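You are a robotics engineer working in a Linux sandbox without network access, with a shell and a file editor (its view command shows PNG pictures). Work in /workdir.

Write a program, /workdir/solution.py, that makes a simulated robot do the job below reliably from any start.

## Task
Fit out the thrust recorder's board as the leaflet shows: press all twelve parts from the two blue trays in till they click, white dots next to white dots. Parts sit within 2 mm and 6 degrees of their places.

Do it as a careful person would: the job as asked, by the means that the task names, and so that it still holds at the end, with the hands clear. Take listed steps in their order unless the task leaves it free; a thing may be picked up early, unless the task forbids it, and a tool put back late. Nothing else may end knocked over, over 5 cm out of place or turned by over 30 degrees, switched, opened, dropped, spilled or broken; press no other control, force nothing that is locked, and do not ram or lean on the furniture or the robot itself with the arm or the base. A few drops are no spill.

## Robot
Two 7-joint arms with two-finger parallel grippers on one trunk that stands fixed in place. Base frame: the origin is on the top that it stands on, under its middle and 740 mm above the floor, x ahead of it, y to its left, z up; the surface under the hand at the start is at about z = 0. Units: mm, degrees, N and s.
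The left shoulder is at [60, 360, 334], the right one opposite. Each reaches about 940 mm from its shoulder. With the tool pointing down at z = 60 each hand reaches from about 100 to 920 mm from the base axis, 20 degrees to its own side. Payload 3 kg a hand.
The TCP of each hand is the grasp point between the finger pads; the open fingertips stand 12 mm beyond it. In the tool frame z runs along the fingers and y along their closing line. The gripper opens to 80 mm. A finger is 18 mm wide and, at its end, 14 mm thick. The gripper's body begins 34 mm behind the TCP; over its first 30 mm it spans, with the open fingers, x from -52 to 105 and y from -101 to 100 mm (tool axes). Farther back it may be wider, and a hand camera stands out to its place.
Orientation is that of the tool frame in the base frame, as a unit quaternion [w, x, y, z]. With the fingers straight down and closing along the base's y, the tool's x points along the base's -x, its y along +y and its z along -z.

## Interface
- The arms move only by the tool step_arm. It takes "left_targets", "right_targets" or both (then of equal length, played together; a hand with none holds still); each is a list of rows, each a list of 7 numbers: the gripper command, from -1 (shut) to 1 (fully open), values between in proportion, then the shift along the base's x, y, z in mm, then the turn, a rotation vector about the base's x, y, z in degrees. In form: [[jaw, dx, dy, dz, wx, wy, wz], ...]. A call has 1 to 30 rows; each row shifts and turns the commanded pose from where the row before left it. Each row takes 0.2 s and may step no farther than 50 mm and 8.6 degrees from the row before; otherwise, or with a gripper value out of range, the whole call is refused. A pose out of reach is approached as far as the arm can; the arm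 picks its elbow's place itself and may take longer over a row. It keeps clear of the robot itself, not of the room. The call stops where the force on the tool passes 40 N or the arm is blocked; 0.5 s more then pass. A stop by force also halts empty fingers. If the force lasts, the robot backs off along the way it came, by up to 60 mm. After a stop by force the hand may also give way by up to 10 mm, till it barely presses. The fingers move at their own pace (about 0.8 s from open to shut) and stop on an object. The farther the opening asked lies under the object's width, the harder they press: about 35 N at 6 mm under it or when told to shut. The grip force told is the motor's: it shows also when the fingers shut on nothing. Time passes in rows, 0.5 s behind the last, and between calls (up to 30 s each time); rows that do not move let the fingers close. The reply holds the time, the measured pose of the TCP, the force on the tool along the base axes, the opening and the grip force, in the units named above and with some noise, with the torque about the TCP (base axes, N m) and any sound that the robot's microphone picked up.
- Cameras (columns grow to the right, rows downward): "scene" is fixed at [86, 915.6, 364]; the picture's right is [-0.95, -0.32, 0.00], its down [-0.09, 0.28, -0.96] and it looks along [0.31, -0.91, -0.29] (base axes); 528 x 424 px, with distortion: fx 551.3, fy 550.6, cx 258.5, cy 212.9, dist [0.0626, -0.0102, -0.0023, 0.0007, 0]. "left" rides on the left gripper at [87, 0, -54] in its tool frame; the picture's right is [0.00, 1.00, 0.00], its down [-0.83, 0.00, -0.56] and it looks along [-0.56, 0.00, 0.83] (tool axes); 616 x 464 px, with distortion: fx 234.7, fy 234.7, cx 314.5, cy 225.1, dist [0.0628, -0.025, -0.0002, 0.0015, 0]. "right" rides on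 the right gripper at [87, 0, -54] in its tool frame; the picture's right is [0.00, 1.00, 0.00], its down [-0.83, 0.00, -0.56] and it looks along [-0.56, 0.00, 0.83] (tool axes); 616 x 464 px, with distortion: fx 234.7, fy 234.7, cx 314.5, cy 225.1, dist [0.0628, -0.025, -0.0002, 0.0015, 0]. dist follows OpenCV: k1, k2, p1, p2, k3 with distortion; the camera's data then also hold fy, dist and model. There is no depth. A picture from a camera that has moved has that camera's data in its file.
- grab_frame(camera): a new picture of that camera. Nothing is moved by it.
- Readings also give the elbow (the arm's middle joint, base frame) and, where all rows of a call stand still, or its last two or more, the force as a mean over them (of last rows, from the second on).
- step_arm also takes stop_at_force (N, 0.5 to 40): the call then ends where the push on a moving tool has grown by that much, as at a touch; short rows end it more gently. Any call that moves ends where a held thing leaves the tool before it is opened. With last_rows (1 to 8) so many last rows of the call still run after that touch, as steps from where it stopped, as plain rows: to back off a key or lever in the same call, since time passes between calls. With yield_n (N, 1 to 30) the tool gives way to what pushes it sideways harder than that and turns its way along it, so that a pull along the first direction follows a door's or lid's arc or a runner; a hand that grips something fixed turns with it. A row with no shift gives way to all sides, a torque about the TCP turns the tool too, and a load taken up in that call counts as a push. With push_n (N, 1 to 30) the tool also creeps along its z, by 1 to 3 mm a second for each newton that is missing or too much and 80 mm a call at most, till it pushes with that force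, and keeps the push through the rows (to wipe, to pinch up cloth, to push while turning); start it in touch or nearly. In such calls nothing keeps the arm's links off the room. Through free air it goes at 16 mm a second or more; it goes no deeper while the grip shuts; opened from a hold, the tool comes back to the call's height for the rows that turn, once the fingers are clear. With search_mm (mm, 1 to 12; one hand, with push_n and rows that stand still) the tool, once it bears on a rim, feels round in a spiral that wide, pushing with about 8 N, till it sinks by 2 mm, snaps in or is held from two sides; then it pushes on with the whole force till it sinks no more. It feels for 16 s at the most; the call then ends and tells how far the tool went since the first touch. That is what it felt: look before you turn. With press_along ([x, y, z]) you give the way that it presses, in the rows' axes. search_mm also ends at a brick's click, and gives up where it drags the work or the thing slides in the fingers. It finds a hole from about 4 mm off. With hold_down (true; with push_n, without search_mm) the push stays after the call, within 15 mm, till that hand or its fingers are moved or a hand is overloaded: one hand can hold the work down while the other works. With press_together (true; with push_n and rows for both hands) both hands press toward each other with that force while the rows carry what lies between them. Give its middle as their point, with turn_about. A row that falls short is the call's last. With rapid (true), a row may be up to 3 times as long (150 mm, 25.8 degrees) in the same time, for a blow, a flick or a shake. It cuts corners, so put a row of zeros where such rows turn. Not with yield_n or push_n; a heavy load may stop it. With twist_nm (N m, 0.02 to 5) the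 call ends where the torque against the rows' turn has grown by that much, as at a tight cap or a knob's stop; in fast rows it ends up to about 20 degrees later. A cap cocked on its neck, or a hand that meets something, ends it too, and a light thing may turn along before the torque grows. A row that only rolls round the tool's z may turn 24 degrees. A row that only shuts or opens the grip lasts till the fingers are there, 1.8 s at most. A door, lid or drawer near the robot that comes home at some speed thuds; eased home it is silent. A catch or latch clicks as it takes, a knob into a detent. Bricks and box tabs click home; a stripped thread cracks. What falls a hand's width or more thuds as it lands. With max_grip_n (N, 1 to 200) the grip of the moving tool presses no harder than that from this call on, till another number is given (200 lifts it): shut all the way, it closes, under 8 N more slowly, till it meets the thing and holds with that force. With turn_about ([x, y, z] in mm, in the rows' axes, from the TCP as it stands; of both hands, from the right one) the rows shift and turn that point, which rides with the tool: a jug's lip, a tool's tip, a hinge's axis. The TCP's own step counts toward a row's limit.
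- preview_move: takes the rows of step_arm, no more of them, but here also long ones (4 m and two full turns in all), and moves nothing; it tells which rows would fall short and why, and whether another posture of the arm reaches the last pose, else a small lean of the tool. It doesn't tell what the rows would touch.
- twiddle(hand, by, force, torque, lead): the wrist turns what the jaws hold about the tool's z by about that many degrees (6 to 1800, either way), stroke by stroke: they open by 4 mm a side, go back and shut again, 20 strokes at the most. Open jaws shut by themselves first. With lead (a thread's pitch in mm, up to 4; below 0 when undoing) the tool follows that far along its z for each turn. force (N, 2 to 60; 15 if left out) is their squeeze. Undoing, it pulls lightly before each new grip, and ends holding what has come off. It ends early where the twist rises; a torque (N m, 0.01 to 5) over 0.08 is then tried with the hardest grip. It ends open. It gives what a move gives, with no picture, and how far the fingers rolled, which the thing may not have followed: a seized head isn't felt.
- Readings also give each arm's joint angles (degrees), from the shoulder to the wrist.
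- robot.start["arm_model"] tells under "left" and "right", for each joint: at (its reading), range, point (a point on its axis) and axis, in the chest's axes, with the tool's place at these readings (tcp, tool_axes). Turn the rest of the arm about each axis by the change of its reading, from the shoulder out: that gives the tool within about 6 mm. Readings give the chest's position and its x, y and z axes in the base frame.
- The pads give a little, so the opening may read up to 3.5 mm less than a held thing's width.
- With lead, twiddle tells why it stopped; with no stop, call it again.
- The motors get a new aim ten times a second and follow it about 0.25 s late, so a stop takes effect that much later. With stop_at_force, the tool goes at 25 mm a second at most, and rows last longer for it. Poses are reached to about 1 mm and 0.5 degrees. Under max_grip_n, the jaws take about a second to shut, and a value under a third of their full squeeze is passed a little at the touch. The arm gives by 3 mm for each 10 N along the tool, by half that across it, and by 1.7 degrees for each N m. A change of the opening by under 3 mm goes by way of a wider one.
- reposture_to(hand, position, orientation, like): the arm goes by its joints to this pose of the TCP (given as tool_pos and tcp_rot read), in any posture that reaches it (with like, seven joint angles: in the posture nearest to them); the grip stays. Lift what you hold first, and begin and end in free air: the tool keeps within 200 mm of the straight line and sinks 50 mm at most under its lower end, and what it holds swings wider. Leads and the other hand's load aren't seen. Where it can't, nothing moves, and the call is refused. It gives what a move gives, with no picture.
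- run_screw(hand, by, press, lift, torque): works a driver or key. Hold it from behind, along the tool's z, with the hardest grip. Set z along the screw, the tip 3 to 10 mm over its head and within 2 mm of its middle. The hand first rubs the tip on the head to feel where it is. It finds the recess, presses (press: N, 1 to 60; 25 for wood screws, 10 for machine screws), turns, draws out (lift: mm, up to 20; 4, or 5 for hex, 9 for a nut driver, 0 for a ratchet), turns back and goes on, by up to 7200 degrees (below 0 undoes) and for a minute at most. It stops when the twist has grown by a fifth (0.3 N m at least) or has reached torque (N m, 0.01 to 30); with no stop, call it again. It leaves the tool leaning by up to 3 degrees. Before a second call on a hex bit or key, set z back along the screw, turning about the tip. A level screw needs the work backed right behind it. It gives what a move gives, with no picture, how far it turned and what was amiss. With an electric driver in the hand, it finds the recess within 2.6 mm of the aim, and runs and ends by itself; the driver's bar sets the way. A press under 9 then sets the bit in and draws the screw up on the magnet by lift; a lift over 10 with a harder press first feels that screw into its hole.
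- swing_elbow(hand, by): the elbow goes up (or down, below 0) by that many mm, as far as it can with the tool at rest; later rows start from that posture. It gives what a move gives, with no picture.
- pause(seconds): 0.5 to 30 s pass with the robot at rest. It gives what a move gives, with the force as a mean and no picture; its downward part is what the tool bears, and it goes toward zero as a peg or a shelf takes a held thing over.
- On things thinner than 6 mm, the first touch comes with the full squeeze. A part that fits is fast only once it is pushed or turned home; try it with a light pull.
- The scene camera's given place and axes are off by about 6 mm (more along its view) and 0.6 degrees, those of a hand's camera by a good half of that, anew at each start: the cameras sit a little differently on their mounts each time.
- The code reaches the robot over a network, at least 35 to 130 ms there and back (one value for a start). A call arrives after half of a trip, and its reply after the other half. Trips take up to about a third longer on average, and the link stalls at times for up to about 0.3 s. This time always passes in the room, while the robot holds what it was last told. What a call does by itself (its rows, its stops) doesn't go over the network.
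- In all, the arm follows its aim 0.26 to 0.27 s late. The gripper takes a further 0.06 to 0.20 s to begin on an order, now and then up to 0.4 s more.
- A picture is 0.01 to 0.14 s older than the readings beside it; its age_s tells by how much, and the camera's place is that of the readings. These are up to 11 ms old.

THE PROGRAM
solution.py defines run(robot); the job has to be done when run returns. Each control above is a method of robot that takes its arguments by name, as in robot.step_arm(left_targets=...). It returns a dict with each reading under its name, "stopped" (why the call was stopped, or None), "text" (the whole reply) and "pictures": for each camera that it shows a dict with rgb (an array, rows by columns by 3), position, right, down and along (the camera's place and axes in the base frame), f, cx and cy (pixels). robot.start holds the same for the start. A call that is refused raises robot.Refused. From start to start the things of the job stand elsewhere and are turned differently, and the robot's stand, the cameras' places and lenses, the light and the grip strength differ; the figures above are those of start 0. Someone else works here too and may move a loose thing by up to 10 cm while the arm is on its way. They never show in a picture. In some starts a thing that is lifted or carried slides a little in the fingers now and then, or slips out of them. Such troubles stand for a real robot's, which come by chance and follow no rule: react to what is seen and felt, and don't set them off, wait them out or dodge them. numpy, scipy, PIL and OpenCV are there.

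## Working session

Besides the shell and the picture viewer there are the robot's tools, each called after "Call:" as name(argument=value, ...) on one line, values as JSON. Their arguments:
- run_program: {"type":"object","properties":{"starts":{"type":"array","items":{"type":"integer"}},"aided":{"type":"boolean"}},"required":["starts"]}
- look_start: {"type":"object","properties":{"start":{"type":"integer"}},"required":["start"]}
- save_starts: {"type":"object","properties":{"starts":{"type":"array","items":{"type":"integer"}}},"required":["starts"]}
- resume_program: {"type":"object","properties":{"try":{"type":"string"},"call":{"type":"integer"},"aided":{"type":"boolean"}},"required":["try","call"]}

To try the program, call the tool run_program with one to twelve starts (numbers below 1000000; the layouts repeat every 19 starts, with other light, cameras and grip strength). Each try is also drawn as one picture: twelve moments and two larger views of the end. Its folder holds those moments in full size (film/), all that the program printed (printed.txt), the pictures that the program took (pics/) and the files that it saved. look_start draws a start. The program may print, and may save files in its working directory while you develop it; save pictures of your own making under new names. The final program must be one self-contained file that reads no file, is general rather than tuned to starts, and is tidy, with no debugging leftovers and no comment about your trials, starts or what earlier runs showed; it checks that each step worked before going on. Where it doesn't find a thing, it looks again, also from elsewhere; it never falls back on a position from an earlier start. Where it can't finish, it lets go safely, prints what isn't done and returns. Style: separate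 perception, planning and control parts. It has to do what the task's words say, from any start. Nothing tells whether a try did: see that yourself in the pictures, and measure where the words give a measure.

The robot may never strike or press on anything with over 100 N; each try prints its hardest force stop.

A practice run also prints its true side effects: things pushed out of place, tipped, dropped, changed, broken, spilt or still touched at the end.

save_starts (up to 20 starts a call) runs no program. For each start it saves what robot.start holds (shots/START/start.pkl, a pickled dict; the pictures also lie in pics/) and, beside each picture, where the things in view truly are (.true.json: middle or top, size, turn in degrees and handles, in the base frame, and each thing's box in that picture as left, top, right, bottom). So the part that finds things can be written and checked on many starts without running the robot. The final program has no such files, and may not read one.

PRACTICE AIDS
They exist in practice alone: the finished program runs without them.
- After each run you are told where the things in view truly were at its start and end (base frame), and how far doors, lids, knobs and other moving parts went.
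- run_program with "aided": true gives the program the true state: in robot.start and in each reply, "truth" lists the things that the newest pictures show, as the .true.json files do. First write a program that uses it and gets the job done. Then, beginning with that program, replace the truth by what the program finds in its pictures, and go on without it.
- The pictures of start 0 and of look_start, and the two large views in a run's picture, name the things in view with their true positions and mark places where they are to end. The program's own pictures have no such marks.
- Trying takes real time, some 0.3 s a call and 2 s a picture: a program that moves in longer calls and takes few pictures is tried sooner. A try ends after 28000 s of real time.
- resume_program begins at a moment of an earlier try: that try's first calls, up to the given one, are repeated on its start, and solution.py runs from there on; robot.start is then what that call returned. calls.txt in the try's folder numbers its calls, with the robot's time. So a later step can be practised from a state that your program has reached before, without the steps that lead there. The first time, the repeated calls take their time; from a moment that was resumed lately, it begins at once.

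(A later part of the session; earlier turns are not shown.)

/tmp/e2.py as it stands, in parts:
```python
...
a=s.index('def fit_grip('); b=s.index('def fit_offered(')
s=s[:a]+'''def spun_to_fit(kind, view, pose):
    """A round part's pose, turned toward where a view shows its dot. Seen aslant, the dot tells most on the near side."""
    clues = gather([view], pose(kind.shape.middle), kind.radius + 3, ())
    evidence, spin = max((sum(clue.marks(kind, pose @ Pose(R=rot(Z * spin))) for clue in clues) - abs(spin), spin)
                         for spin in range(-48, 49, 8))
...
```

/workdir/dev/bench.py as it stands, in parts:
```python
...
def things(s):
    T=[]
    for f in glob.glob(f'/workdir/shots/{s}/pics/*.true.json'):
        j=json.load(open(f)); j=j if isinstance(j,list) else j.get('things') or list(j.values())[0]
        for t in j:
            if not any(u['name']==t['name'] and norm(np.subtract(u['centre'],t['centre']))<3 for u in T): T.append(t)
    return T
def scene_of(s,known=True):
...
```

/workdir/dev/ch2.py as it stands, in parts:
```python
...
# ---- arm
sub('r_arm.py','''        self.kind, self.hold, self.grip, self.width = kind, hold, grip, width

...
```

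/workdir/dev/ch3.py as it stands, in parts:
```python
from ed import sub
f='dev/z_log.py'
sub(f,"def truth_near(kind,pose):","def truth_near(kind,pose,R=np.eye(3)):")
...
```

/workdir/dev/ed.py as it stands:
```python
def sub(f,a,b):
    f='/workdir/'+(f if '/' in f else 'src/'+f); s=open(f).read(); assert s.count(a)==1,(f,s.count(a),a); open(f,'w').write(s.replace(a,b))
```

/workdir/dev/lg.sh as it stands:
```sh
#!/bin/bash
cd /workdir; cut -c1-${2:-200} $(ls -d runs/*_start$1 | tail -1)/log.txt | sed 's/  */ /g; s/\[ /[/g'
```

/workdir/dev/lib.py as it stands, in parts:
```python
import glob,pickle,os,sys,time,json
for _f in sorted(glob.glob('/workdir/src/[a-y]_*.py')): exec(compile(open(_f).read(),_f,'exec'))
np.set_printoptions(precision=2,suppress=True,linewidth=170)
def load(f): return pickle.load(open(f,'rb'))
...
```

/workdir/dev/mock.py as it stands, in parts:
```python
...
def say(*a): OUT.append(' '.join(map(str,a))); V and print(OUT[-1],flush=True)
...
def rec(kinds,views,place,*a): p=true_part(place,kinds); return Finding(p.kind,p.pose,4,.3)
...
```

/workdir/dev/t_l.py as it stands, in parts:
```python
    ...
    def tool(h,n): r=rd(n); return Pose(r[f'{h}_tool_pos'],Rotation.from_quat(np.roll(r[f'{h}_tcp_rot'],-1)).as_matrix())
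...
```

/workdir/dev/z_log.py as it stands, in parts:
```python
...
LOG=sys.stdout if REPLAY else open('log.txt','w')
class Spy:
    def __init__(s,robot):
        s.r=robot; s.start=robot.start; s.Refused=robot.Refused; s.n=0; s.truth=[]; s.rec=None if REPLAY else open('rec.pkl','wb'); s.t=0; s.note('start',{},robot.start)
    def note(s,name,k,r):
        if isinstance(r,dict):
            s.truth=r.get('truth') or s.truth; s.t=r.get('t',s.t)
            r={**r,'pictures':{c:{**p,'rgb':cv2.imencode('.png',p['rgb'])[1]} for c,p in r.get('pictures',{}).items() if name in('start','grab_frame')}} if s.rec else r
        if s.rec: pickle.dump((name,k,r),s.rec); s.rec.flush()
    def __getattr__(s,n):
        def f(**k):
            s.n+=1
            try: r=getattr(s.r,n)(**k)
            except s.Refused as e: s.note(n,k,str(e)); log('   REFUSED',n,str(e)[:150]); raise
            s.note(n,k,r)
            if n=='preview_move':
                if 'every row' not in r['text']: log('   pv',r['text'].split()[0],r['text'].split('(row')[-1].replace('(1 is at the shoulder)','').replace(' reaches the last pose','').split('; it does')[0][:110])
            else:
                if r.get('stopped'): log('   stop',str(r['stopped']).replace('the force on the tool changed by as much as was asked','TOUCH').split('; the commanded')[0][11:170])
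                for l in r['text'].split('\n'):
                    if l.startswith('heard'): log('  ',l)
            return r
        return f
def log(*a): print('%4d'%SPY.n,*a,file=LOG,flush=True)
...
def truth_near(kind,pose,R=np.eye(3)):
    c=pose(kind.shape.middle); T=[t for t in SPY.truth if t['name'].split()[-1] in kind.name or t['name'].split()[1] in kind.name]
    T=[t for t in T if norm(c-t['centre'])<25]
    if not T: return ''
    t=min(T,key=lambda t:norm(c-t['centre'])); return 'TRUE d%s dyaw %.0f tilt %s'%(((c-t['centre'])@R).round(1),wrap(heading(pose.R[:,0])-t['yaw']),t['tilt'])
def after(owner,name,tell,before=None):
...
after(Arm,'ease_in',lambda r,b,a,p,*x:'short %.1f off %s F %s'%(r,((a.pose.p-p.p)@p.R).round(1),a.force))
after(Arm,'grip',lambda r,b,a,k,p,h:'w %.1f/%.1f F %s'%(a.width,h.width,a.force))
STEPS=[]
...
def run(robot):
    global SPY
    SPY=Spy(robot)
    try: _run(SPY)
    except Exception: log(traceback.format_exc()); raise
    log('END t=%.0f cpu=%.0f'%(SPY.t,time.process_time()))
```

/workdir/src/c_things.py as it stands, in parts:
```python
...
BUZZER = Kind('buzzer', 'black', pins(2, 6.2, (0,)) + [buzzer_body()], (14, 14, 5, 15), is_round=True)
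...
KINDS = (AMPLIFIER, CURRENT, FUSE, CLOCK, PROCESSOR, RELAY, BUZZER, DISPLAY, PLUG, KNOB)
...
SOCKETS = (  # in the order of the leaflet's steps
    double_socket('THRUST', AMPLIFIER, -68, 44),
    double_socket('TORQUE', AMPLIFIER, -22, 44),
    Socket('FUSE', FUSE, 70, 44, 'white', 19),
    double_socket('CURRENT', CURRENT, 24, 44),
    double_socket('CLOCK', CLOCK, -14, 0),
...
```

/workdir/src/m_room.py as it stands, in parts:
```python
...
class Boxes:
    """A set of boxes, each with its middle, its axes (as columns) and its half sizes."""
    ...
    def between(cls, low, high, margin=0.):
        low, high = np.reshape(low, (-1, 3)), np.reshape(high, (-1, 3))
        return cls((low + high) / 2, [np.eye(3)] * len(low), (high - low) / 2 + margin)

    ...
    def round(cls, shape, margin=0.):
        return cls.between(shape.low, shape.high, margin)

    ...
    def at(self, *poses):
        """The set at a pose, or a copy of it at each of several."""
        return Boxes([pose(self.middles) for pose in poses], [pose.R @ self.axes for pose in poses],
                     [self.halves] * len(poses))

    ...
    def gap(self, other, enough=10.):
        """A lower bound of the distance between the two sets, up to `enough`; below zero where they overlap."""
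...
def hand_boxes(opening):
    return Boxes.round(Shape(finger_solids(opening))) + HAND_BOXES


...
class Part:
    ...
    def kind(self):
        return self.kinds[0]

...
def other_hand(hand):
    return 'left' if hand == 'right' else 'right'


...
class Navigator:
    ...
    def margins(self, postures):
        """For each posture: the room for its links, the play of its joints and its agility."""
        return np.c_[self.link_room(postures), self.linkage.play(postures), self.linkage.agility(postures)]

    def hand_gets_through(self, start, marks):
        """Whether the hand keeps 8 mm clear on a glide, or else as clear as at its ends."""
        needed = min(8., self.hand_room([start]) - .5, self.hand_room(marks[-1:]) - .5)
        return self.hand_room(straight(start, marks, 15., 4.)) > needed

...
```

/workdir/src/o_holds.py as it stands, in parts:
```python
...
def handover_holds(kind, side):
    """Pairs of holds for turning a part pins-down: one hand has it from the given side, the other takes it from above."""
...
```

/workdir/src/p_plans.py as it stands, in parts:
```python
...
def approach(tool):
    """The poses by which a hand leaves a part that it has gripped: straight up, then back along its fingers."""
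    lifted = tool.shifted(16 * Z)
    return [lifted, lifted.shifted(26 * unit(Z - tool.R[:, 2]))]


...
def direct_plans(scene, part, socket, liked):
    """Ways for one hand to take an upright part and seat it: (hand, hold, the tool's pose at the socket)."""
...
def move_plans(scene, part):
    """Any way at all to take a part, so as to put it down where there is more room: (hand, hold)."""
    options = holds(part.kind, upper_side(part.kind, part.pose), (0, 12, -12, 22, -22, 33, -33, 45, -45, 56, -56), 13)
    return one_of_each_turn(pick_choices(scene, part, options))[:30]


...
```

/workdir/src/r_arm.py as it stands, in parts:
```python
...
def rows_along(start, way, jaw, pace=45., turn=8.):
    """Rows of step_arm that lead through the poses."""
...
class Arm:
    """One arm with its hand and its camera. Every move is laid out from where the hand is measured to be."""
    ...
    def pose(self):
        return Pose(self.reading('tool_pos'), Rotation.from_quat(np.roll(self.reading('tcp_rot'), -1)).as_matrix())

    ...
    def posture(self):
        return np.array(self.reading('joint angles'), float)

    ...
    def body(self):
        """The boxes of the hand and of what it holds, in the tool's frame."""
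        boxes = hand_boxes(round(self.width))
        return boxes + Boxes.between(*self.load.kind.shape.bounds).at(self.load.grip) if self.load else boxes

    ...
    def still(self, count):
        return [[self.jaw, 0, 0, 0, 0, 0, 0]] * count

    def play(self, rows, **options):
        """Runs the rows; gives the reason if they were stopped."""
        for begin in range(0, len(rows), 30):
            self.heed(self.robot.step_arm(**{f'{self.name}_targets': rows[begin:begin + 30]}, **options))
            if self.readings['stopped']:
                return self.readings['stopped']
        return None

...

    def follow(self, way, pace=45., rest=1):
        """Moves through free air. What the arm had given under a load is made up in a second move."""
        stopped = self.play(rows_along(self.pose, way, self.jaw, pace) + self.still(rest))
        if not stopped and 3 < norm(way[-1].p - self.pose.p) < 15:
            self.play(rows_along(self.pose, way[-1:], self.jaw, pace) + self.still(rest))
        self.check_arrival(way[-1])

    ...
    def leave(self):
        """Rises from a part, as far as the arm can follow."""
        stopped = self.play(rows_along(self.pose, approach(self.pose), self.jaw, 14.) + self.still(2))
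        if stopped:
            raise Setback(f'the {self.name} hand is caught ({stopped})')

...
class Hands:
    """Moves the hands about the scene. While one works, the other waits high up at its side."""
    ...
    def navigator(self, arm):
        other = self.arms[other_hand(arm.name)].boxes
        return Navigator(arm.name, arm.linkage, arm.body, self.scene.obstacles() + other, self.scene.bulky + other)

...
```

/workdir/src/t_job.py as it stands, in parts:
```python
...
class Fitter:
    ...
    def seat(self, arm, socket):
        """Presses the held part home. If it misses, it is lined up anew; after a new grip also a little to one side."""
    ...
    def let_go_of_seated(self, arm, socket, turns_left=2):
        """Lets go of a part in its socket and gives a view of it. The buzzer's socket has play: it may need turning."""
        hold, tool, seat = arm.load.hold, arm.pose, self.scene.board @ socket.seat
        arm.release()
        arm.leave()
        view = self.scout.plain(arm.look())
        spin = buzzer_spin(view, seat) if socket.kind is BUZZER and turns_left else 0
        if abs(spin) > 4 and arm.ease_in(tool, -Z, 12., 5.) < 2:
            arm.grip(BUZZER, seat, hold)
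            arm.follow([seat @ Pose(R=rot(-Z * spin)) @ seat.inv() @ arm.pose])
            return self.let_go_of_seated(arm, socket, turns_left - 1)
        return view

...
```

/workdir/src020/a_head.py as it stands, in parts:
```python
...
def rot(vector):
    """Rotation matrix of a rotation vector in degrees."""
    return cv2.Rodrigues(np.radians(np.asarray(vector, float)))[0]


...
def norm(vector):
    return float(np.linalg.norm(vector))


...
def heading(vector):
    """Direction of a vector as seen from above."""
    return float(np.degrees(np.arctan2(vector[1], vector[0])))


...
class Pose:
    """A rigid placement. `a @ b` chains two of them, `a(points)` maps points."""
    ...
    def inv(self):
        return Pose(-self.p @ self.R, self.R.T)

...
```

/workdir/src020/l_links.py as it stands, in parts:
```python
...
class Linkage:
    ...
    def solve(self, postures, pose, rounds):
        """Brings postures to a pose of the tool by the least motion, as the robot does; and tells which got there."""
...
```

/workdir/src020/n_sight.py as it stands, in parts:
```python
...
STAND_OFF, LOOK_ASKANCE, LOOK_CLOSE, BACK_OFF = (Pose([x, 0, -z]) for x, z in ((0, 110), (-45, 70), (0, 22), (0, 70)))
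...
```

```bash
cd /workdir/dev; export OMP_NUM_THREADS=1; python3 - <<'E'
from ed import sub
sub('t_job.py','''        if abs(spin) > 4 and arm.ease_in''','''        if 4 < abs(spin) < 25 and arm.ease_in''')
sub('t_job.py','''            arm.follow([seat @ Pose(R=rot(-Z * spin)) @ seat.inv() @ arm.pose])''','''            arm.move([seat @ Pose(R=rot(-Z * spin)) @ seat.inv() @ arm.pose], 5., 2)''')
sub('r_arm.py','''    def follow(self, way, pace=45., rest=1):
        """Moves through free air. What the arm had given under a load is made up in a second move."""
        stopped = self.play(rows_along(self.pose, way, self.jaw, pace) + self.still(rest))
        if not stopped and 3 < norm(way[-1].p - self.pose.p) < 15:
            self.play(rows_along(self.pose, way[-1:], self.jaw, pace) + self.still(rest))
''','''    def move(self, way, pace, rest):
        """Sends the hand through poses, so many mm a row, and lets it rest for some rows; gives the reason of a stop."""
        return self.play(rows_along(self.pose, way, self.jaw, pace) + self.still(rest))

    def follow(self, way, pace=45., rest=1):
        """Moves through free air. What the arm had given under a load is made up in a second move."""
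        if not self.move(way, pace, rest) and 3 < norm(way[-1].p - self.pose.p) < 15:
            self.move(way[-1:], pace, rest)
''')
sub('r_arm.py','''        stopped = self.play(rows_along(self.pose, approach(self.pose), self.jaw, 14.) + self.still(2))
''','''        stopped = self.move(approach(self.pose), 14., 2)
''')
E
cat mock.py; (time python3 bench.py 0 10) > b1.txt 2>&1 & (python3 bench.py 10 19 > b2.txt 2>&1); wait; cat b1.txt b2.txt
```

```text
"""the whole job on a kinematic mock with true perception"""
import lib,time,traceback
from bench import *
np.set_printoptions(precision=0,suppress=True,linewidth=200)
V=os.environ.get('V')
class Mock:
    class Refused(Exception): pass
    def __init__(s,n):
        s.start=load(f'/workdir/shots/{n}/start.pkl'); st=s.start; chest=Pose(st['chest position'],np.transpose(st['chest axes']))
        s.L={h:Linkage(st['arm_model'][h],chest) for h in SHOULDERS}; s.q={h:np.array(st[f'{h}_joint angles']) for h in s.L}; s.w={h:80 for h in s.L}; s.held={h:0 for h in s.L}
        s.t=0; s.count=collections.Counter(); s.world,_=scene_of(n); s.least=99; s.awk=0; s.worst=''
    def reply(s):
        r={'stopped':None,'text':'','t':s.t}
        for h in s.L:
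            p=s.L[h].tools(s.q[h])[0]; r.update({f'{h}_tool_pos':p.p,f'{h}_tcp_rot':np.roll(Rotation.from_matrix(p.R).as_quat(),1),f'{h}_joint angles':s.q[h],f'{h}_gripper_width':s.w[h],f'{h}_ft_force':np.zeros(3)})
        return r
    def run(s,k):
        key=[x for x in k if x.endswith('targets')][0]; h=key[:-8]; L=s.L[h]; q=s.q[h]; pose=L.tools(q)[0]; ok=True; Q=[]
        for row in k[key]:
            goal=pose.nudged(np.array(row[1:]))
            for p in straight(pose,[goal],15,4):
                n,there=L.solve(q,p,3)
                if there[0] and L.play(n)[0]>0: q=n[0]
                else: ok=False
                Q.append(q)
            pose=goal
        return h,np.array(Q),ok,k[key]
    def watch(s,h,Q):
        b=s.L[h].balls(Q); y=s.world.leaflet.p[1]; room=b[...,1].min()-65-(y-750)
        s.least=min(s.least,room); s.awk=max(s.awk,s.L[h].awkwardness(Q[-1:])[0])
    def step_arm(s,**k):
        h,Q,ok,rows=s.run(k); s.q[h]=Q[-1]; s.t+=.2*len(rows)+.5; s.w[h]=max((rows[-1][0]+1)*40,s.held[h]); s.count['step']+=1; s.watch(h,Q); return s.reply()
    def preview_move(s,**k):
        s.count['pv']+=1; ok=s.run(k)[2]; s.count['pvno']+=not ok; return {'text':'every row' if ok else 'short'}
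    def reposture_to(s,hand,position,orientation,like):
        s.watch(hand,np.linspace(s.q[hand],like,20)); s.t+=.8+abs(like-s.q[hand]).max()/42; s.q[hand]=np.array(like); s.count['swing']+=1; return s.reply()
class Seen:
    def __init__(s,a): s.hand=a.name; s.camera=a.pose@a.eye
    def unmasked(s): return s
def say(*a): OUT.append(' '.join(map(str,a))); V and print(OUT[-1],flush=True)
def true_part(place,kinds): return min((p for p in M.world.parts if p.kind in kinds),key=lambda p:norm(p.place-place))
Arm.look=lambda a:(M.count.update(['look']),Seen(a))[1]
Scout.plain=lambda s,v:v; Scout.follow_board=lambda s,v:True; Scout.confirm=lambda *a:None; Scout.check_grip=lambda s,a,*x:Seen(a); Scout.sees_seated=lambda *a:True
def spot(s,v): s.scene.board=M.world.board; return len(v)>0
Scout.spot_board=spot
def leaf(s,o,m):
    s.leaflet=M.world.leaflet; s.standing=Boxes.round(LEAFLET,m).at(s.leaflet@LEAFLET_LEAN)+Boxes.between([LEAFLET_DEPTH+15,-2000,0],[600,2000,2000]).at(s.leaflet)
def all_(s,o):
    w=M.world; s.standing,s.small,s.trays=w.standing,w.small,w.trays; s.note_room(*w.free_span); s.parts=[Part((p.kind,),p.place) for p in w.parts]
    if len(o)<8: say('survey',len(o))
Scene.note_leaflet=leaf; Scene.note_all=all_; lib.Overview=lambda v,b:v
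def cal(v,e,b):
    if len(v)<6: say('calib',len(v))
    return e,M.world.board,1
lib.calibrate=cal
def rec(kinds,views,place,*a): p=true_part(place,kinds); return Finding(p.kind,p.pose,4,.3)
lib.recognise=rec; lib.fit_offered=lambda k,g,v,p:(p,Pose(),999)
_fh=Scout.feel_table_height; Scout.feel_table_height=lambda s,a:0*_fh(s,a)
_grip=Arm.grip
def grip(a,kind,pose,hold):
    M.held[a.name]=hold.width-1; _grip(a,kind,pose,hold)
    if pose.p[2]<60: M.world.parts.remove(true_part(pose.p,(kind,)))
Arm.grip=grip
_rel=Arm.release
def rel(a,w=0):
    l=a.load; M.held[a.name]=0; _rel(a,w)
    if w==2:
        p=a.pose@l.grip; p=p.shifted(Z*(M.world.floor_at(p.p)-lowest(l.kind,p))); part=Part((l.kind,),p.p); part.identify(l.kind,p,[]); M.world.parts.append(part); say('moved',l.kind.name[:4],a.name[0],'t%.0f'%angle_between(-a.pose.R[:,2],Z))
Arm.release=rel
def press(a,goal,*x): a.follow([goal]); return True,0
Arm.press=press
_drag=Fitter.drag
def drag(s,arm,part,touch,shift):
    _drag(s,arm,part,touch,shift); p=true_part(part.place,part.kinds); p.identify(p.kind,p.pose.shifted(shift*.9),[]); say('drag',p.kind.name[:4],p.place[:2],arm.name[0],'t%.0f'%angle_between(-(part.pose@touch).R[:,2],Z))
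Fitter.drag=drag
_tt=Hands.try_travel
def tt(s,a,g,*x,**k):
    r=_tt(s,a,g,*x,**k); M.count['no']+=not r
    if V and not r: print('   no',a.name,g.p,sys._getframe(1).f_code.co_name,sys._getframe(2).f_code.co_name)
    return r
Hands.try_travel=tt
_ca=Arm.check_arrival
def ca(a,p):
    try: _ca(a,p)
    except Setback:
        say('MISS',a.posture,a.pose.twist_to(p),[f.name for f in traceback.extract_stack()[-6:-1]]); raise
Arm.check_arrival=ca
lib.print=say; Fitter.waiting=lambda s:[k for k in SOCKETS if k not in s.scene.seated and s.steps[k.label]<7]
for n in map(int,sys.argv[1:]):
    M=Mock(n); OUT=[]; t=time.process_time()
    try: lib.run(M)
    except Exception: traceback.print_exc()
    print(n,'t%.0f cpu%.0f'%(M.t,time.process_time()-t),' '.join(f'{k}{v}' for k,v in M.count.items()),'wall%.0f awk%.1f'%(M.least,M.awk),'|',' | '.join(f'{k} x{v}' if v>1 else k for k,v in collections.Counter(OUT).items())[:500],flush=True)
0 CURRENT[481, -83] DRAG120 | CLOCK[255, 399] d1 c0.0 | BUZZER[492, 25] d12 c2.8 | DISPLAY[479, 103] MOVE4 c2.6
1 TORQUE[450, -302] MOVE29 c2.8 | FUSE[478, -59] d2 c3.8 | CURRENT[352, -407] MOVE20 c1.5 | CPU[278, 114] DRAG120 | BUZZER[462, 286] DRAG120
2 FUSE[365, -180] MOVE16 c2.7 | CPU[161, 285] MOVE1 c6.5
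3 FUSE[268, -440] d2 c3.0
4 THRUST[268, 385] DRAG120
5 CURRENT[178, -341] DRAG80 | CLOCK[322, 5] MOVE26 c3.2
6 THRUST[422, 415] DRAG120 | FUSE:missing | CPU[342, 212] MOVE23 c2.8 | RELAY[389, -79] MOVE8 c6.0 | POWER[231, 351] MOVE7 c4.0
7 CURRENT[320, -225] MOVE10 c2.2 | CLOCK[278, 279] DRAG120 | RELAY[220, -456] MOVE8 c2.8 | MOTOR[235, -285] MOVE10 c2.0 | POWER[497, 227] MOVE16 c4.8
8 THRUST[380, 281] MOVE26 c0.0 | FUSE[220, -227] DRAG120 | BUZZER[245, 112] d12 c2.5 | MOTOR[180, -241] MOVE5 c5.5
9 FUSE:missing | CLOCK[156, 301] DRAG27 | BUZZER:missing | MOTOR[337, -345] MOVE22 c4.0

real	2m10.238s
user	2m7.069s
sys	0m0.152s
10 TORQUE[387, -354] MOVE2 c6.5 | MOTOR[233, -230] MOVE16 c5.5
11 THRUST[243, 422] d1 c1.8 | TORQUE[60, -192] MOVE9 c0.0 | MOTOR[462, -171] MOVE15 c4.2
12 CURRENT[571, -309] MOVE2 c3.1 | BUZZER[487, 4] d8 c2.8 | POWER[282, 216] MOVE30 c4.0
13 CPU[338, 108] MOVE5 c6.8 | BUZZER:missing | MOTOR[207, -374] MOVE4 c7.3
14 BUZZER[198, 374] MOVE9 c1.9 | MOTOR[471, 130] MOVE6 c5.0 | POWER[471, 177] MOVE12 c1.5
15 BUZZER[248, 483] MOVE4 c4.3 | POWER[222, 245] MOVE10 c4.0
16 TORQUE[219, -250] MOVE8 c4.6 | CURRENT[223, -84] DRAG120 | CLOCK[392, 433] MOVE2 c7.0 | MOTOR[406, 33] MOVE12 c2.0
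17 FUSE[442, -211] d2 c2.7 | CURRENT[225, -392] MOVE10 c3.2 | CPU[305, 287] MOVE2 c5.5 | BUZZER[263, 181] d12 c3.9 | MOTOR[324, -441] MOVE18 c4.0 | POWER[426, 72] DRAG120
18 BUZZER[125, 506] MOVE15 c4.7 | MOTOR[316, -114] MOVE21 c4.8 | POWER[244, 493] d2 c3.5
```

```bash
cd /workdir/dev; export OMP_NUM_THREADS=1; cat > t_b3.py <<'E'
from bench import *
for s,lab in((0,'CURRENT'),(1,'CPU'),(6,'THRUST'),(7,'CLOCK'),(8,'FUSE'),(16,'CURRENT'),(17,'POWER'),(4,'THRUST')):
    sc,T=scene_of(s)
    for sock in SOCKETS:
        P=[p for p in sc.parts if p.kind is sock.kind]
        if not P: continue
        part=P[0]
        if sock.label==lab: break
        sc.parts.remove(part); sc.seated.append(sock)
    print(s,lab,part.place,'yaw',round(heading(part.pose.R[:,0])),'up',part.pose.R[2],'trays',[t.p[:2].tolist() for t in sc.trays],'seen',[(t['centre'],t['yaw']) for t in T if ' tray' in t['name']],'leaflet',sc.leaflet.p[:2].round(),'near',[(p.kind.name,p.place.round().tolist()) for p in sc.parts if p is not part and norm(p.place-part.place)<60])
E
python3 t_b3.py
```

```text
0 CURRENT [481.  -83.    6.3] yaw 45 up [0. 0. 1.] trays [[365.0, -265.0], [365.0, 245.0]] seen [([365.0, -265.0, 7.0], -90.0)] leaflet [518. -10.] near [('relay', [471.0, -32.0, 10.0])]
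1 CPU [278.   114.    10.45] yaw -102 up [0. 0. 1.] trays [[365.0, -315.0], [365.0, 195.0]] seen [([365.0, -315.0, 7.0], -90.0)] leaflet [515. -30.] near []
6 THRUST [422.   415.     5.35] yaw 135 up [0. 0. 1.] trays [[265.0, -215.0], [365.0, 295.0]] seen [([265.0, -215.0, 7.0], -90.0)] leaflet [418.  40.] near []
7 CLOCK [278.   279.    10.25] yaw 71 up [0. 0. 1.] trays [[365.0, 195.0], [365.0, -315.0]] seen [([365.0, 195.0, 7.0], -90.0), ([365.0, -315.0, 7.0], -90.0)] leaflet [515. -65.] near []
8 FUSE [ 220.  -227.     6.5] yaw -80 up [ 0. -1.  0.] trays [[315.0, -315.0], [365.0, 195.0]] seen [([315.0, -315.0, 7.0], -90.0)] leaflet [467. -93.] near [('terminal plug', [180.0, -241.0, 6.0])]
16 CURRENT [223.  -84.   10.3] yaw -3 up [0. 0. 1.] trays [[310.0, -167.0], [315.0, 345.0]] seen [([310.0, -167.0, 7.0], -92.0), ([315.0, 345.0, 7.0], -90.0)] leaflet [471.  75.] near []
17 POWER [426.   72.    5.8] yaw 28 up [0. 1. 0.] trays [[315.0, -315.0], [365.0, 195.0]] seen [([315.0, -315.0, 7.0], -90.0)] leaflet [468. -60.] near []
4 THRUST [268.   385.     9.35] yaw 90 up [0. 0. 1.] trays [[365.0, 295.0], [365.0, -215.0]] seen [([365.0, 295.0, 7.0], -90.0), ([365.0, -215.0, 7.0], -90.0)] leaflet [510.  19.] near []
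```

```bash
cd /workdir; dev/lg.sh 64 130 | awk '/===== CLOCK/{f=1} /===== CPU/{f=0} f' | grep -E "pick|drag|SETB|recog" | head; dev/lg.sh 57 130 | awk '/===== CURRENT/{f=1} /===== CLOCK/{f=0} f' | grep -E "pick|drag|SETB|recog"| head;  dev/lg.sh 54 130 | awk '/===== CURRENT/{f=1} /===== CLOCK/{f=0} f' | grep -E "pick|drag|SETB|recog"| head; cd dev; cat >> t_b3.py <<'E'
    for name,f in(('direct',lambda:direct_plans(sc,part,sock,'left')),('move',lambda:move_plans(sc,part))):
        pl=f(); print('   ',name,len(pl),[(p[0],round(p[1].cost,1)) for p in pl[:3]])
E
mkdir -p /tmp/old; sed 's#/workdir/src/#/workdir/src020/#' lib.py > /tmp/old/lib.py; cp bench.py t_b3.py /tmp/old/; cd /tmp/old; OMP_NUM_THREADS=1 python3 t_b3.py | cut -c1-120
```

```text
 393 recognise 1v clock module [278.4 279.3 9.4] y71 up[0. -0. 1.] low3.2 s3.8 m0.27 TRUE d[0.4 0.3 -0.6] dyaw -0 tilt 0 
 396 recognise 2v clock module [278.4 279.6 11.2] y71 up[0. -0. 1.] low4.9 s3.6 m0.29 TRUE d[0.4 0.6 1.2] dyaw -0 tilt 0 
 402 drag right [278.4 279.6 29. ] y-230 t0 [24.25 -14. 0. ]
 452 recognise 1v clock module [294.9 268.1 7.4] y72 up[-0. -0. 1.] low1.1 s4.6 m0.27 TRUE d[-0.1 -0.9 -2.6] dyaw -0 tilt 0 
 455 recognise 2v clock module [295.2 268.9 11. ] y71 up[0. -0. 1.] low4.8 s4.3 m0.30 TRUE d[0.2 -0.1 1. ] dyaw -1 tilt 0 
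 461 pick right [295.2 268.9 22.1] y-109 t0 in part [0. 0. 17.7] open 30 cost 0.0
 302 recognise 1v current module [481.5 -82.7 7.3] y45 up[0. -0. 1.] low1.0 s4.0 m0.50 TRUE d[0.5 0.3 1.3] dyaw 0 tilt 0 
 308 recognise 2v current module [481.6 -82.9 6.6] y45 up[0. -0. 1.] low0.3 s3.7 m0.40 TRUE d[0.6 0.1 0.6] dyaw 0 tilt 0 
 308 recognise 2v relay [471.2 -32.6 11.3] y-156 up[-0. -0. 1.] low1.1 s3.8 m0.07 TRUE d[0.2 -0.6 1.3] dyaw -0 tilt 0 
 314 pick right [471.8 -73.1 18.2] y-225 t33 in part [0. 13.9 17.9] open 34 cost 5.5
 333 recognise 1v current module [229.6 -68.1 6.9] y40 up[-0. 0. 1.] low0.6 s5.2 m0.38 TRUE d[-0.4 -0.1 0.9] dyaw -1 tilt 0 
 336 recognise 2v current module [229.5 -68.1 6.2] y40 up[-0. -0. 1.] low-0.1 s3.3 m0.41 TRUE d[-0.5 -0.1 0.2] dyaw -1 tilt 0 
 342 pick right [229.5 -68.1 17.9] y-140 t0 in part [0. 0. 17.7] open 26 cost 0.0
 287 recognise 1v current module [223. -84.1 13.7] y-3 up[-0. 0. 1.] low7.4 s4.0 m0.30 TRUE d[0. -0.1 3.7] dyaw 0 tilt 0 
 290 recognise 2v current module [223. -83.9 10.4] y-3 up[-0. 0. 1.] low4.0 s3.7 m0.29 TRUE d[-0. 0.1 0.4] dyaw 0 tilt 0 
 290 recognise 2v relay [271.2 -45.5 10.9] y5 up[0. 0. 1.] low0.7 s3.1 m0.05 TRUE d[0.2 0.5 0.9] dyaw -1 tilt 0 
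 313 !!! SETBACK in unwind the right arm cannot rise
 333 !!! SETBACK in unwind the right arm cannot rise
 353 !!! SETBACK in unwind the right arm cannot rise
 373 !!! SETBACK in unwind the right arm cannot rise
 393 !!! SETBACK in unwind the right arm cannot rise
 413 !!! SETBACK in unwind the right arm cannot rise
 433 !!! SETBACK in unwind the right arm cannot rise
0 CURRENT [481.  -83.    6.3] yaw 45 up [0. 0. 1.] trays [[365.0, -265.0], [365.0, 245.0]] seen [([365.0, -265.0, 7.0], 
    direct 0 []
    move 2 [('right', np.float64(5.5)), ('left', np.float64(5.5))]
1 CPU [278.   114.    10.45] yaw -102 up [0. 0. 1.] trays [[365.0, -315.0], [365.0, 195.0]] seen [([365.0, -315.0, 7.0],
    direct 0 []
    move 0 []
6 THRUST [422.   415.     5.35] yaw 135 up [0. 0. 1.] trays [[265.0, -215.0], [365.0, 295.0]] seen [([265.0, -215.0, 7.0
    direct 0 []
    move 0 []
7 CLOCK [278.   279.    10.25] yaw 71 up [0. 0. 1.] trays [[365.0, 195.0], [365.0, -315.0]] seen [([365.0, 195.0, 7.0], 
    direct 0 []
    move 0 []
8 FUSE [ 220.  -227.     6.5] yaw -80 up [ 0. -1.  0.] trays [[315.0, -315.0], [365.0, 195.0]] seen [([315.0, -315.0, 7.
    direct 0 []
    move 0 []
16 CURRENT [223.  -84.   10.3] yaw -3 up [0. 0. 1.] trays [[310.0, -167.0], [315.0, 345.0]] seen [([310.0, -167.0, 7.0],
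    direct 0 []
    move 0 []
17 POWER [426.   72.    5.8] yaw 28 up [0. 1. 0.] trays [[315.0, -315.0], [365.0, 195.0]] seen [([315.0, -315.0, 7.0], -
    direct 0 []
    move 0 []
4 THRUST [268.   385.     9.35] yaw 90 up [0. 0. 1.] trays [[365.0, 295.0], [365.0, -215.0]] seen [([365.0, 295.0, 7.0],
    direct 2 [('right', np.float64(0.0)), ('right', np.float64(1.0))]
    move 8 [('right', np.float64(0.0)), ('right', np.float64(1.0)), ('right', np.float64(1.8))]
```

```bash
cd /workdir/dev; export OMP_NUM_THREADS=1; (python3 mock.py 9 4 10 13 > m1.txt 2>&1 &) ; python3 - <<'E'
from ed import sub
sub('dev/z_log.py',"""            s.n+=1
""","""            s.n+=1
            if s.t>CAP: raise Capped
""")
sub('dev/z_log.py',"""class Spy:""","""class Capped(BaseException): pass
CAP=1900
class Spy:""")
sub('dev/z_log.py',"""    except Exception: log(traceback.format_exc()); raise""","""    except Capped: log('CAPPED')
    except Exception: log(traceback.format_exc()); raise""")
sub('dev/z_log.py',"""after(Arm,'grip',""","""after(G,'buzzer_spin',lambda r,b,v,p:'%d %s'%(r,truth_near(BUZZER,p)))
after(Arm,'rub',lambda r,b,a,*x:' '.join('%.1f/%.0f/%.0f'%(p[2],f[2],norm(f[:2])) for p,f in STEPS),lambda *a:STEPS.clear())
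after(Arm,'grip',""")
E
python3 - <<'E'
from bench import *
B={}
for s in range(19):
    b=[t for t in things(s) if 'carrier' in t['name']][0]; st=load(f'/workdir/shots/{s}/start.pkl'); B[s]=(b['centre'][:2],b['yaw'],np.round(st['left_tool_pos']).tolist())
    print(s,B[s])
import pickle
for d in sorted(glob.glob('/workdir/runs/020_*'))[:5]:
    st=pickle.load(open(d+'/rec.pkl','rb'))[2]; print(d,int(d.split('start')[1])%19,[(t['centre'],t['yaw']) for t in st['truth'] if 'carrier' in t['name']],st['left_tool_pos'])
E
python3 mock.py 1 16 18 > m2.txt 2>&1; sleep 45; cat m1.txt m2.txt
```

```text
0 ([356.0, 4.0], -94.0, [546.0, 105.0, 309.0])
1 ([338.0, -80.0], -3.0, [552.0, 93.0, 302.0])
2 ([354.0, 6.0], -91.0, [624.0, 242.0, 297.0])
3 ([338.0, -72.0], -84.0, [485.0, -8.0, 269.0])
4 ([365.0, 40.0], -90.0, [594.0, 146.0, 245.0])
5 ([378.0, -159.0], -69.0, [552.0, -13.0, 254.0])
6 ([258.0, 40.0], -92.0, [556.0, 64.0, 304.0])
7 ([351.0, -65.0], -86.0, [485.0, 13.0, 259.0])
8 ([362.0, -73.0], -94.0, [557.0, -57.0, 256.0])
9 ([324.0, 48.0], -93.0, [635.0, 158.0, 276.0])
10 ([392.0, -9.0], -87.0, [556.0, 146.0, 324.0])
11 ([313.0, 88.0], -92.0, [628.0, 240.0, 275.0])
12 ([379.0, -60.0], -87.0, [634.0, -89.0, 254.0])
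13 ([326.0, -45.0], -89.0, [575.0, 88.0, 298.0])
14 ([365.0, 90.0], -90.0, [584.0, 352.0, 309.0])
15 ([362.0, 103.0], -6.0, [602.0, 183.0, 257.0])
16 ([306.0, 101.0], -87.0, [492.0, 228.0, 258.0])
17 ([292.0, -79.0], -159.0, [601.0, 53.0, 321.0])
18 ([394.0, 240.0], -106.0, [426.0, 493.0, 300.0])
/workdir/runs/020_start78 2 [([354.0, 6.0, 18.0], -91.0)] [507.5, 211.6, 332.5]
/workdir/runs/020_start79 3 [([338.0, -72.0, 18.0], -84.0)] [485.0, -14.3, 288.9]
/workdir/runs/020_start80 4 [([365.0, 40.0, 18.0], -90.0)] [616.8, 169.6, 243.8]
/workdir/runs/020_start82 6 [([258.0, 40.0, 18.0], -92.0)] [557.2, 53.7, 302.3]
/workdir/runs/020_start85 9 [([324.0, 49.0, 18.0], -92.0)] [551.5, 95.8, 279.9]
9 t2053 cpu127 step869 swing527 pv619 pvno0 no0 look387 wall99 awk10.7 | FUSE: no fuse is to be seen x6 | drag cloc [169. 279.] l t50 | moved cloc r t22 | BUZZER: no buzzer is to be seen x6 | moved term r t0 x13 | MOTOR: the left hand cannot get at what the other holds out x6 | POWER: the left hand cannot get at what the other holds out x6 | all twelve parts are in
Traceback (most recent call last):
  File "/workdir/dev/mock.py", line 91, in <module>
    try: lib.run(M)
         ~~~~~~~^^^
  File "/workdir/src/t_job.py", line 297, in run
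    fitter.work()
    ~~~~~~~~~~~^^
  File "/workdir/src/t_job.py", line 46, in work
    self.advance(self.waiting()[0])
    ~~~~~~~~~~~~^^^^^^^^^^^^^^^^^^^
  File "/workdir/src/t_job.py", line 83, in advance
    if not stands_on_edge(part) and (main(part, socket) or self.try_moving(part)) or self.try_dragging(part):
                                     ~~~~^^^^^^^^^^^^^^
  File "/workdir/src/t_job.py", line 106, in try_directly
    self.seat(self.pick(hand, part, hold), socket)
    ~~~~~~~~~^^^^^^^^^^^^^^^^^^^^^^^^^^^^^^^^^^^^^
  File "/workdir/src/t_job.py", line 219, in seat
    self.check_seated(arm, socket, [self.let_go_of_seated(arm, socket)], has_clicked)
                                    ~~~~~~~~~~~~~~~~~~~~~^^^^^^^^^^^^^
  File "/workdir/src/t_job.py", line 231, in let_go_of_seated
    spin = buzzer_spin(view, seat) if socket.kind is BUZZER and turns_left else 0
           ~~~~~~~~~~~^^^^^^^^^^^^
  File "/workdir/src/f_parts.py", line 206, in buzzer_spin
    light = np.log(cv2.remap(view.rgb.min(2), np.float32(view.project(pose(grid))), None, cv2.INTER_CUBIC).clip(0) + .03)
                             ^^^^^^^^
AttributeError: 'Seen' object has no attribute 'rgb'
4 t446 cpu29 step221 swing74 pv116 pvno0 no0 look58 wall99 awk6.1 | drag ampl [290. 372.] l t25
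Traceback (most recent call last):
  File "/workdir/dev/mock.py", line 91, in <module>
    try: lib.run(M)
         ~~~~~~~^^^
  File "/workdir/src/t_job.py", line 297, in run
    fitter.work()
    ~~~~~~~~~~~^^
  File "/workdir/src/t_job.py", line 46, in work
    self.advance(self.waiting()[0])
    ~~~~~~~~~~~~^^^^^^^^^^^^^^^^^^^
  File "/workdir/src/t_job.py", line 83, in advance
    if not stands_on_edge(part) and (main(part, socket) or self.try_moving(part)) or self.try_dragging(part):
                                     ~~~~^^^^^^^^^^^^^^
  File "/workdir/src/t_job.py", line 106, in try_directly
    self.seat(self.pick(hand, part, hold), socket)
    ~~~~~~~~~^^^^^^^^^^^^^^^^^^^^^^^^^^^^^^^^^^^^^
  File "/workdir/src/t_job.py", line 219, in seat
    self.check_seated(arm, socket, [self.let_go_of_seated(arm, socket)], has_clicked)
                                    ~~~~~~~~~~~~~~~~~~~~~^^^^^^^^^^^^^
  File "/workdir/src/t_job.py", line 231, in let_go_of_seated
    spin = buzzer_spin(view, seat) if socket.kind is BUZZER and turns_left else 0
           ~~~~~~~~~~~^^^^^^^^^^^^
  File "/workdir/src/f_parts.py", line 206, in buzzer_spin
    light = np.log(cv2.remap(view.rgb.min(2), np.float32(view.project(pose(grid))), None, cv2.INTER_CUBIC).clip(0) + .03)
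                             ^^^^^^^^
AttributeError: 'Seen' object has no attribute 'rgb'
10 t401 cpu36 step204 swing61 pv102 pvno0 no0 look50 wall99 awk4.5 | moved ampl r t45
1 t1514 cpu110 step664 swing308 pv384 pvno0 no0 look193 wall99 awk6.6 | moved ampl r t0 | moved curr r t0 | drag proc [296. 132.] l t0 | drag buzz [444. 268.] l t0 | moved buzz l t0 x5 | BUZZER: the right hand cannot get at what the other holds out x4 | POWER: the right hand cannot get at what the other holds out x6 | moved term l t0 x6 | all twelve parts are in
Traceback (most recent call last):
  File "/workdir/dev/mock.py", line 91, in <module>
    try: lib.run(M)
         ~~~~~~~^^^
  File "/workdir/src/t_job.py", line 297, in run
    fitter.work()
    ~~~~~~~~~~~^^
  File "/workdir/src/t_job.py", line 46, in work
    self.advance(self.waiting()[0])
    ~~~~~~~~~~~~^^^^^^^^^^^^^^^^^^^
  File "/workdir/src/t_job.py", line 83, in advance
    if not stands_on_edge(part) and (main(part, socket) or self.try_moving(part)) or self.try_dragging(part):
                                     ~~~~^^^^^^^^^^^^^^
  File "/workdir/src/t_job.py", line 106, in try_directly
    self.seat(self.pick(hand, part, hold), socket)
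    ~~~~~~~~~^^^^^^^^^^^^^^^^^^^^^^^^^^^^^^^^^^^^^
  File "/workdir/src/t_job.py", line 219, in seat
    self.check_seated(arm, socket, [self.let_go_of_seated(arm, socket)], has_clicked)
                                    ~~~~~~~~~~~~~~~~~~~~~^^^^^^^^^^^^^
  File "/workdir/src/t_job.py", line 231, in let_go_of_seated
    spin = buzzer_spin(view, seat) if socket.kind is BUZZER and turns_left else 0
           ~~~~~~~~~~~^^^^^^^^^^^^
  File "/workdir/src/f_parts.py", line 206, in buzzer_spin
    light = np.log(cv2.remap(view.rgb.min(2), np.float32(view.project(pose(grid))), None, cv2.INTER_CUBIC).clip(0) + .03)
                             ^^^^^^^^
AttributeError: 'Seen' object has no attribute 'rgb'
16 t471 cpu42 step239 swing86 pv123 pvno0 no0 look60 wall99 awk4.8 | moved ampl l t0 | drag curr [ 241. -102.] r t0 | moved cloc r t45
Traceback (most recent call last):
  File "/workdir/dev/mock.py", line 91, in <module>
    try: lib.run(M)
         ~~~~~~~^^^
  File "/workdir/src/t_job.py", line 297, in run
    fitter.work()
    ~~~~~~~~~~~^^
  File "/workdir/src/t_job.py", line 46, in work
    self.advance(self.waiting()[0])
    ~~~~~~~~~~~~^^^^^^^^^^^^^^^^^^^
  File "/workdir/src/t_job.py", line 83, in advance
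    if not stands_on_edge(part) and (main(part, socket) or self.try_moving(part)) or self.try_dragging(part):
                                     ~~~~^^^^^^^^^^^^^^
  File "/workdir/src/t_job.py", line 106, in try_directly
    self.seat(self.pick(hand, part, hold), socket)
    ~~~~~~~~~^^^^^^^^^^^^^^^^^^^^^^^^^^^^^^^^^^^^^
  File "/workdir/src/t_job.py", line 219, in seat
    self.check_seated(arm, socket, [self.let_go_of_seated(arm, socket)], has_clicked)
                                    ~~~~~~~~~~~~~~~~~~~~~^^^^^^^^^^^^^
  File "/workdir/src/t_job.py", line 231, in let_go_of_seated
    spin = buzzer_spin(view, seat) if socket.kind is BUZZER and turns_left else 0
           ~~~~~~~~~~~^^^^^^^^^^^^
  File "/workdir/src/f_parts.py", line 206, in buzzer_spin
    light = np.log(cv2.remap(view.rgb.min(2), np.float32(view.project(pose(grid))), None, cv2.INTER_CUBIC).clip(0) + .03)
                             ^^^^^^^^
AttributeError: 'Seen' object has no attribute 'rgb'
18 t413 cpu49 step202 swing66 pv100 pvno0 no1 look49 wall24 awk6.3 | calib 5 | moved buzz l t45
```

```bash
cd /workdir/dev; export OMP_NUM_THREADS=1; pkill -f mock.py; python3 - <<'E'
from ed import sub
sub('dev/mock.py',"lib.recognise=rec;","lib.buzzer_spin=lambda *a:0; lib.recognise=rec;")
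E
cat > t_ho2.py <<'E'
from lib import *
for kind in KINDS:
    for side in (-Z,Y,-Y,X,-X):
        for g,t in handover_holds(kind,side)[:40]:
            if g.opening!=round(g.width+8): continue
            G=hand_boxes(round(g.width-1)).at(g.tool)+Boxes.between(*kind.shape.bounds)
            print(kind.name[:5],side,'line',g.tool.R[:,1].round(1),'cost %.1f'%g.cost,'close %.1f ask %.1f final %.1f'%tuple(hand_boxes(t.opening+2).at(t.tool@p).gap(G if k<2 else hand_boxes(round(g.width-1)).at(g.tool)) for k,p in enumerate((LOOK_CLOSE,LOOK_ASKANCE,Pose()))))
E
python3 t_ho2.py | grep -E "^(termi|buzz|clock)" | head -40
```

```text
clock [-0. -0. -1.] line [0. 1. 0.] cost 0.0 close 10.0 ask 10.0 final 8.0
clock [-0. -0. -1.] line [0. 1. 0.] cost 0.0 close 10.0 ask 10.0 final 8.0
clock [-0. -0. -1.] line [-1.  0.  0.] cost 0.0 close 10.0 ask 10.0 final 7.0
clock [-0. -0. -1.] line [-1.  0.  0.] cost 0.0 close 10.0 ask 10.0 final 7.0
clock [-0. -0. -1.] line [-0. -1.  0.] cost 0.0 close 10.0 ask 10.0 final 8.0
clock [-0. -0. -1.] line [-0. -1.  0.] cost 0.0 close 10.0 ask 10.0 final 8.0
clock [-0. -0. -1.] line [ 1. -0.  0.] cost 0.0 close 10.0 ask 10.0 final 7.0
clock [-0. -0. -1.] line [ 1. -0.  0.] cost 0.0 close 10.0 ask 10.0 final 7.0
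clock [-0. -0. -1.] line [0. 1. 0.] cost 1.0 close 10.0 ask 10.0 final 8.0
clock [-0. -0. -1.] line [0. 1. 0.] cost 1.0 close 10.0 ask 10.0 final 8.0
clock [-0. -0. -1.] line [-1.  0.  0.] cost 1.0 close 10.0 ask 10.0 final 7.0
clock [-0. -0. -1.] line [-1.  0.  0.] cost 1.0 close 10.0 ask 10.0 final 7.0
clock [-0. -0. -1.] line [-0. -1.  0.] cost 1.0 close 10.0 ask 10.0 final 8.0
clock [-0. -0. -1.] line [-0. -1.  0.] cost 1.0 close 10.0 ask 10.0 final 8.0
clock [-0. -0. -1.] line [ 1. -0.  0.] cost 1.0 close 10.0 ask 10.0 final 7.0
clock [-0. -0. -1.] line [ 1. -0.  0.] cost 1.0 close 10.0 ask 10.0 final 7.0
buzze [-0. -0. -1.] line [-0.5  0.9  0. ] cost 0.0 close 10.0 ask 10.0 final 1.5
buzze [-0. -0. -1.] line [-0.7  0.7  0. ] cost 0.0 close 10.0 ask 10.0 final 1.5
buzze [-0. -0. -1.] line [-0.9  0.5  0. ] cost 0.0 close 10.0 ask 10.0 final 1.5
buzze [-0. -0. -1.] line [ 0.5 -0.9  0. ] cost 0.0 close 10.0 ask 10.0 final 1.5
buzze [-0. -0. -1.] line [ 0.7 -0.7  0. ] cost 0.0 close 10.0 ask 10.0 final 1.5
buzze [-0. -0. -1.] line [ 0.9 -0.5  0. ] cost 0.0 close 10.0 ask 10.0 final 1.5
buzze [-0. -0. -1.] line [-0.3  1.   0. ] cost 0.0 close 10.0 ask 10.0 final 1.5
buzze [-0. -0. -1.] line [ 0.3 -1.   0. ] cost 0.0 close 10.0 ask 10.0 final 1.5
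buzze [-0. -0. -1.] line [-1.   0.3  0. ] cost 0.1 close 10.0 ask 10.0 final 1.5
buzze [-0. -0. -1.] line [ 1.  -0.3  0. ] cost 0.1 close 10.0 ask 10.0 final 1.5
buzze [-0. -0. -1.] line [0. 1. 0.] cost 0.3 close 10.0 ask 10.0 final 1.5
buzze [-0. -0. -1.] line [-0. -1.  0.] cost 0.3 close 10.0 ask 10.0 final 1.5
buzze [-0. -0. -1.] line [ 1. -0.  0.] cost 0.3 close 10.0 ask 10.0 final 1.5
buzze [-0. -0. -1.] line [-1.  0.  0.] cost 0.3 close 10.0 ask 10.0 final 1.5
buzze [-0. -0. -1.] line [0.3 1.  0. ] cost 0.5 close 10.0 ask 10.0 final 1.5
buzze [-0. -0. -1.] line [-0.3 -1.   0. ] cost 0.5 close 10.0 ask 10.0 final 1.5
buzze [-0. -0. -1.] line [1.  0.3 0. ] cost 0.5 close 10.0 ask 10.0 final 1.5
buzze [-0. -0. -1.] line [-1.  -0.3  0. ] cost 0.5 close 10.0 ask 10.0 final 1.5
buzze [-0. -0. -1.] line [-0.5 -0.9  0. ] cost 0.7 close 10.0 ask 10.0 final 1.5
buzze [-0. -0. -1.] line [0.5 0.9 0. ] cost 0.7 close 10.0 ask 10.0 final 1.5
buzze [-0. -0. -1.] line [-0.9 -0.5  0. ] cost 0.7 close 10.0 ask 10.0 final 1.5
buzze [-0. -0. -1.] line [0.9 0.5 0. ] cost 0.7 close 10.0 ask 10.0 final 1.5
buzze [-0. -0. -1.] line [-0.7 -0.7  0. ] cost 0.9 close 10.0 ask 10.0 final 1.5
buzze [-0. -0. -1.] line [0.7 0.7 0. ] cost 0.9 close 10.0 ask 10.0 final 1.5
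```

```bash
cd /workdir/dev; export OMP_NUM_THREADS=1; python3 - <<'E'
from ed import sub
sub('dev/mock.py',"_ca=Arm.check_arrival","""_th=Hands.try_hop
def th(s,a,g,*x,room=0.):
    r=_th(s,a,g,*x,room=room)
    if not r and room:
        nv=s.navigator(a); o=s.arms[other_hand(a.name)]
        say('nohop',a.name,g.p,'q',a.posture,'gap %.1f'%a.body.at(g).gap(nv.obstacles),'through',nv.hand_gets_through(a.pose,[g]),'marg',list(nv.margins(a.posture[None])[0].round(2)),'->',list(nv.margins(a.linkage.solve(a.posture,g,9)[0])[0].round(2)))
    return r
Hands.try_hop=th
ONLY=os.environ.get('ONLY')
_ca=Arm.check_arrival""")
sub('dev/mock.py',"and s.steps[k.label]<7]","and s.steps[k.label]<int(os.environ.get('N',5)) and (not ONLY or k.label in ONLY)]")
E
(N=3 V=1 ONLY=MOTOR,POWER python3 mock.py 9 > m1.txt 2>&1 &) ; N=4 V=1 ONLY=BUZZER,MOTOR,POWER python3 mock.py 1 > m2.txt 2>&1; sleep 5; cat m1.txt m2.txt | cut -c1-250 | sed 's/np.float64//g'
```

```text
moved term r t0
nohop left [400.  33. 173.] q [  36.  -10.    2.  150.   79.   35. -118.] gap 10.0 through False marg [(110.17), (23.6), (0.29)] -> [(88.73), (25.7), (0.28)]
MOTOR: the left hand cannot get at what the other holds out
moved term r t0
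nohop left [400.  33. 173.] q [  36.  -10.    2.  150.   79.   35. -118.] gap 10.0 through False marg [(110.17), (23.6), (0.29)] -> [(88.73), (25.7), (0.28)]
MOTOR: the left hand cannot get at what the other holds out
moved term r t0
nohop left [400.  33. 173.] q [  36.  -10.    2.  150.   79.   35. -118.] gap 10.0 through False marg [(110.17), (23.6), (0.29)] -> [(88.73), (25.7), (0.28)]
POWER: the left hand cannot get at what the other holds out
moved term r t0
nohop left [400.  33. 173.] q [  36.  -10.    2.  150.   79.   35. -118.] gap 10.0 through False marg [(110.17), (23.6), (0.29)] -> [(88.73), (25.7), (0.28)]
POWER: the left hand cannot get at what the other holds out
moved term r t0
all twelve parts are in
9 t480 cpu41 step204 swing102 pv137 pvno0 no0 look71 wall99 awk6.5 | moved term r t0 x5 | nohop left [400.  33. 173.] q [  36.  -10.    2.  150.   79.   35. -118.] gap 10.0 through False marg [(110.17), (23.6), (0.29)] -
drag buzz [444. 268.] l t0
moved buzz l t0
nohop right [400. -31. 171.] q [  34.   -9.    4.  150.   80.   35. -119.] gap 10.0 through False marg [(110.01), (23.79), (0.29)] -> [(88.41), (25.95), (0.28)]
BUZZER: the right hand cannot get at what the other holds out
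moved buzz l t0
nohop right [400. -33. 173.] q [  34.  -10.    4.  150.   79.   35. -119.] gap 10.0 through False marg [(110.35), (23.59), (0.29)] -> [(88.8), (25.68), (0.28)]
POWER: the right hand cannot get at what the other holds out
moved term l t0
nohop right [400. -33. 173.] q [  34.  -10.    4.  150.   79.   35. -119.] gap 10.0 through False marg [(110.35), (23.59), (0.29)] -> [(88.8), (25.68), (0.28)]
POWER: the right hand cannot get at what the other holds out
moved term l t0
nohop right [400. -33. 173.] q [  34.  -10.    4.  150.   79.   35. -119.] gap 10.0 through False marg [(110.35), (23.59), (0.29)] -> [(88.8), (25.68), (0.28)]
POWER: the right hand cannot get at what the other holds out
moved term l t0
all twelve parts are in
1 t606 cpu51 step261 swing128 pv163 pvno0 no0 look86 wall99 awk5.4 | drag buzz [444. 268.] l t0 | moved buzz l t0 x2 | nohop right [400. -31. 171.] q [  34.   -9.    4.  150.   80.   35. -119.] gap 10.0 through False marg [(110.01), np.floa
```

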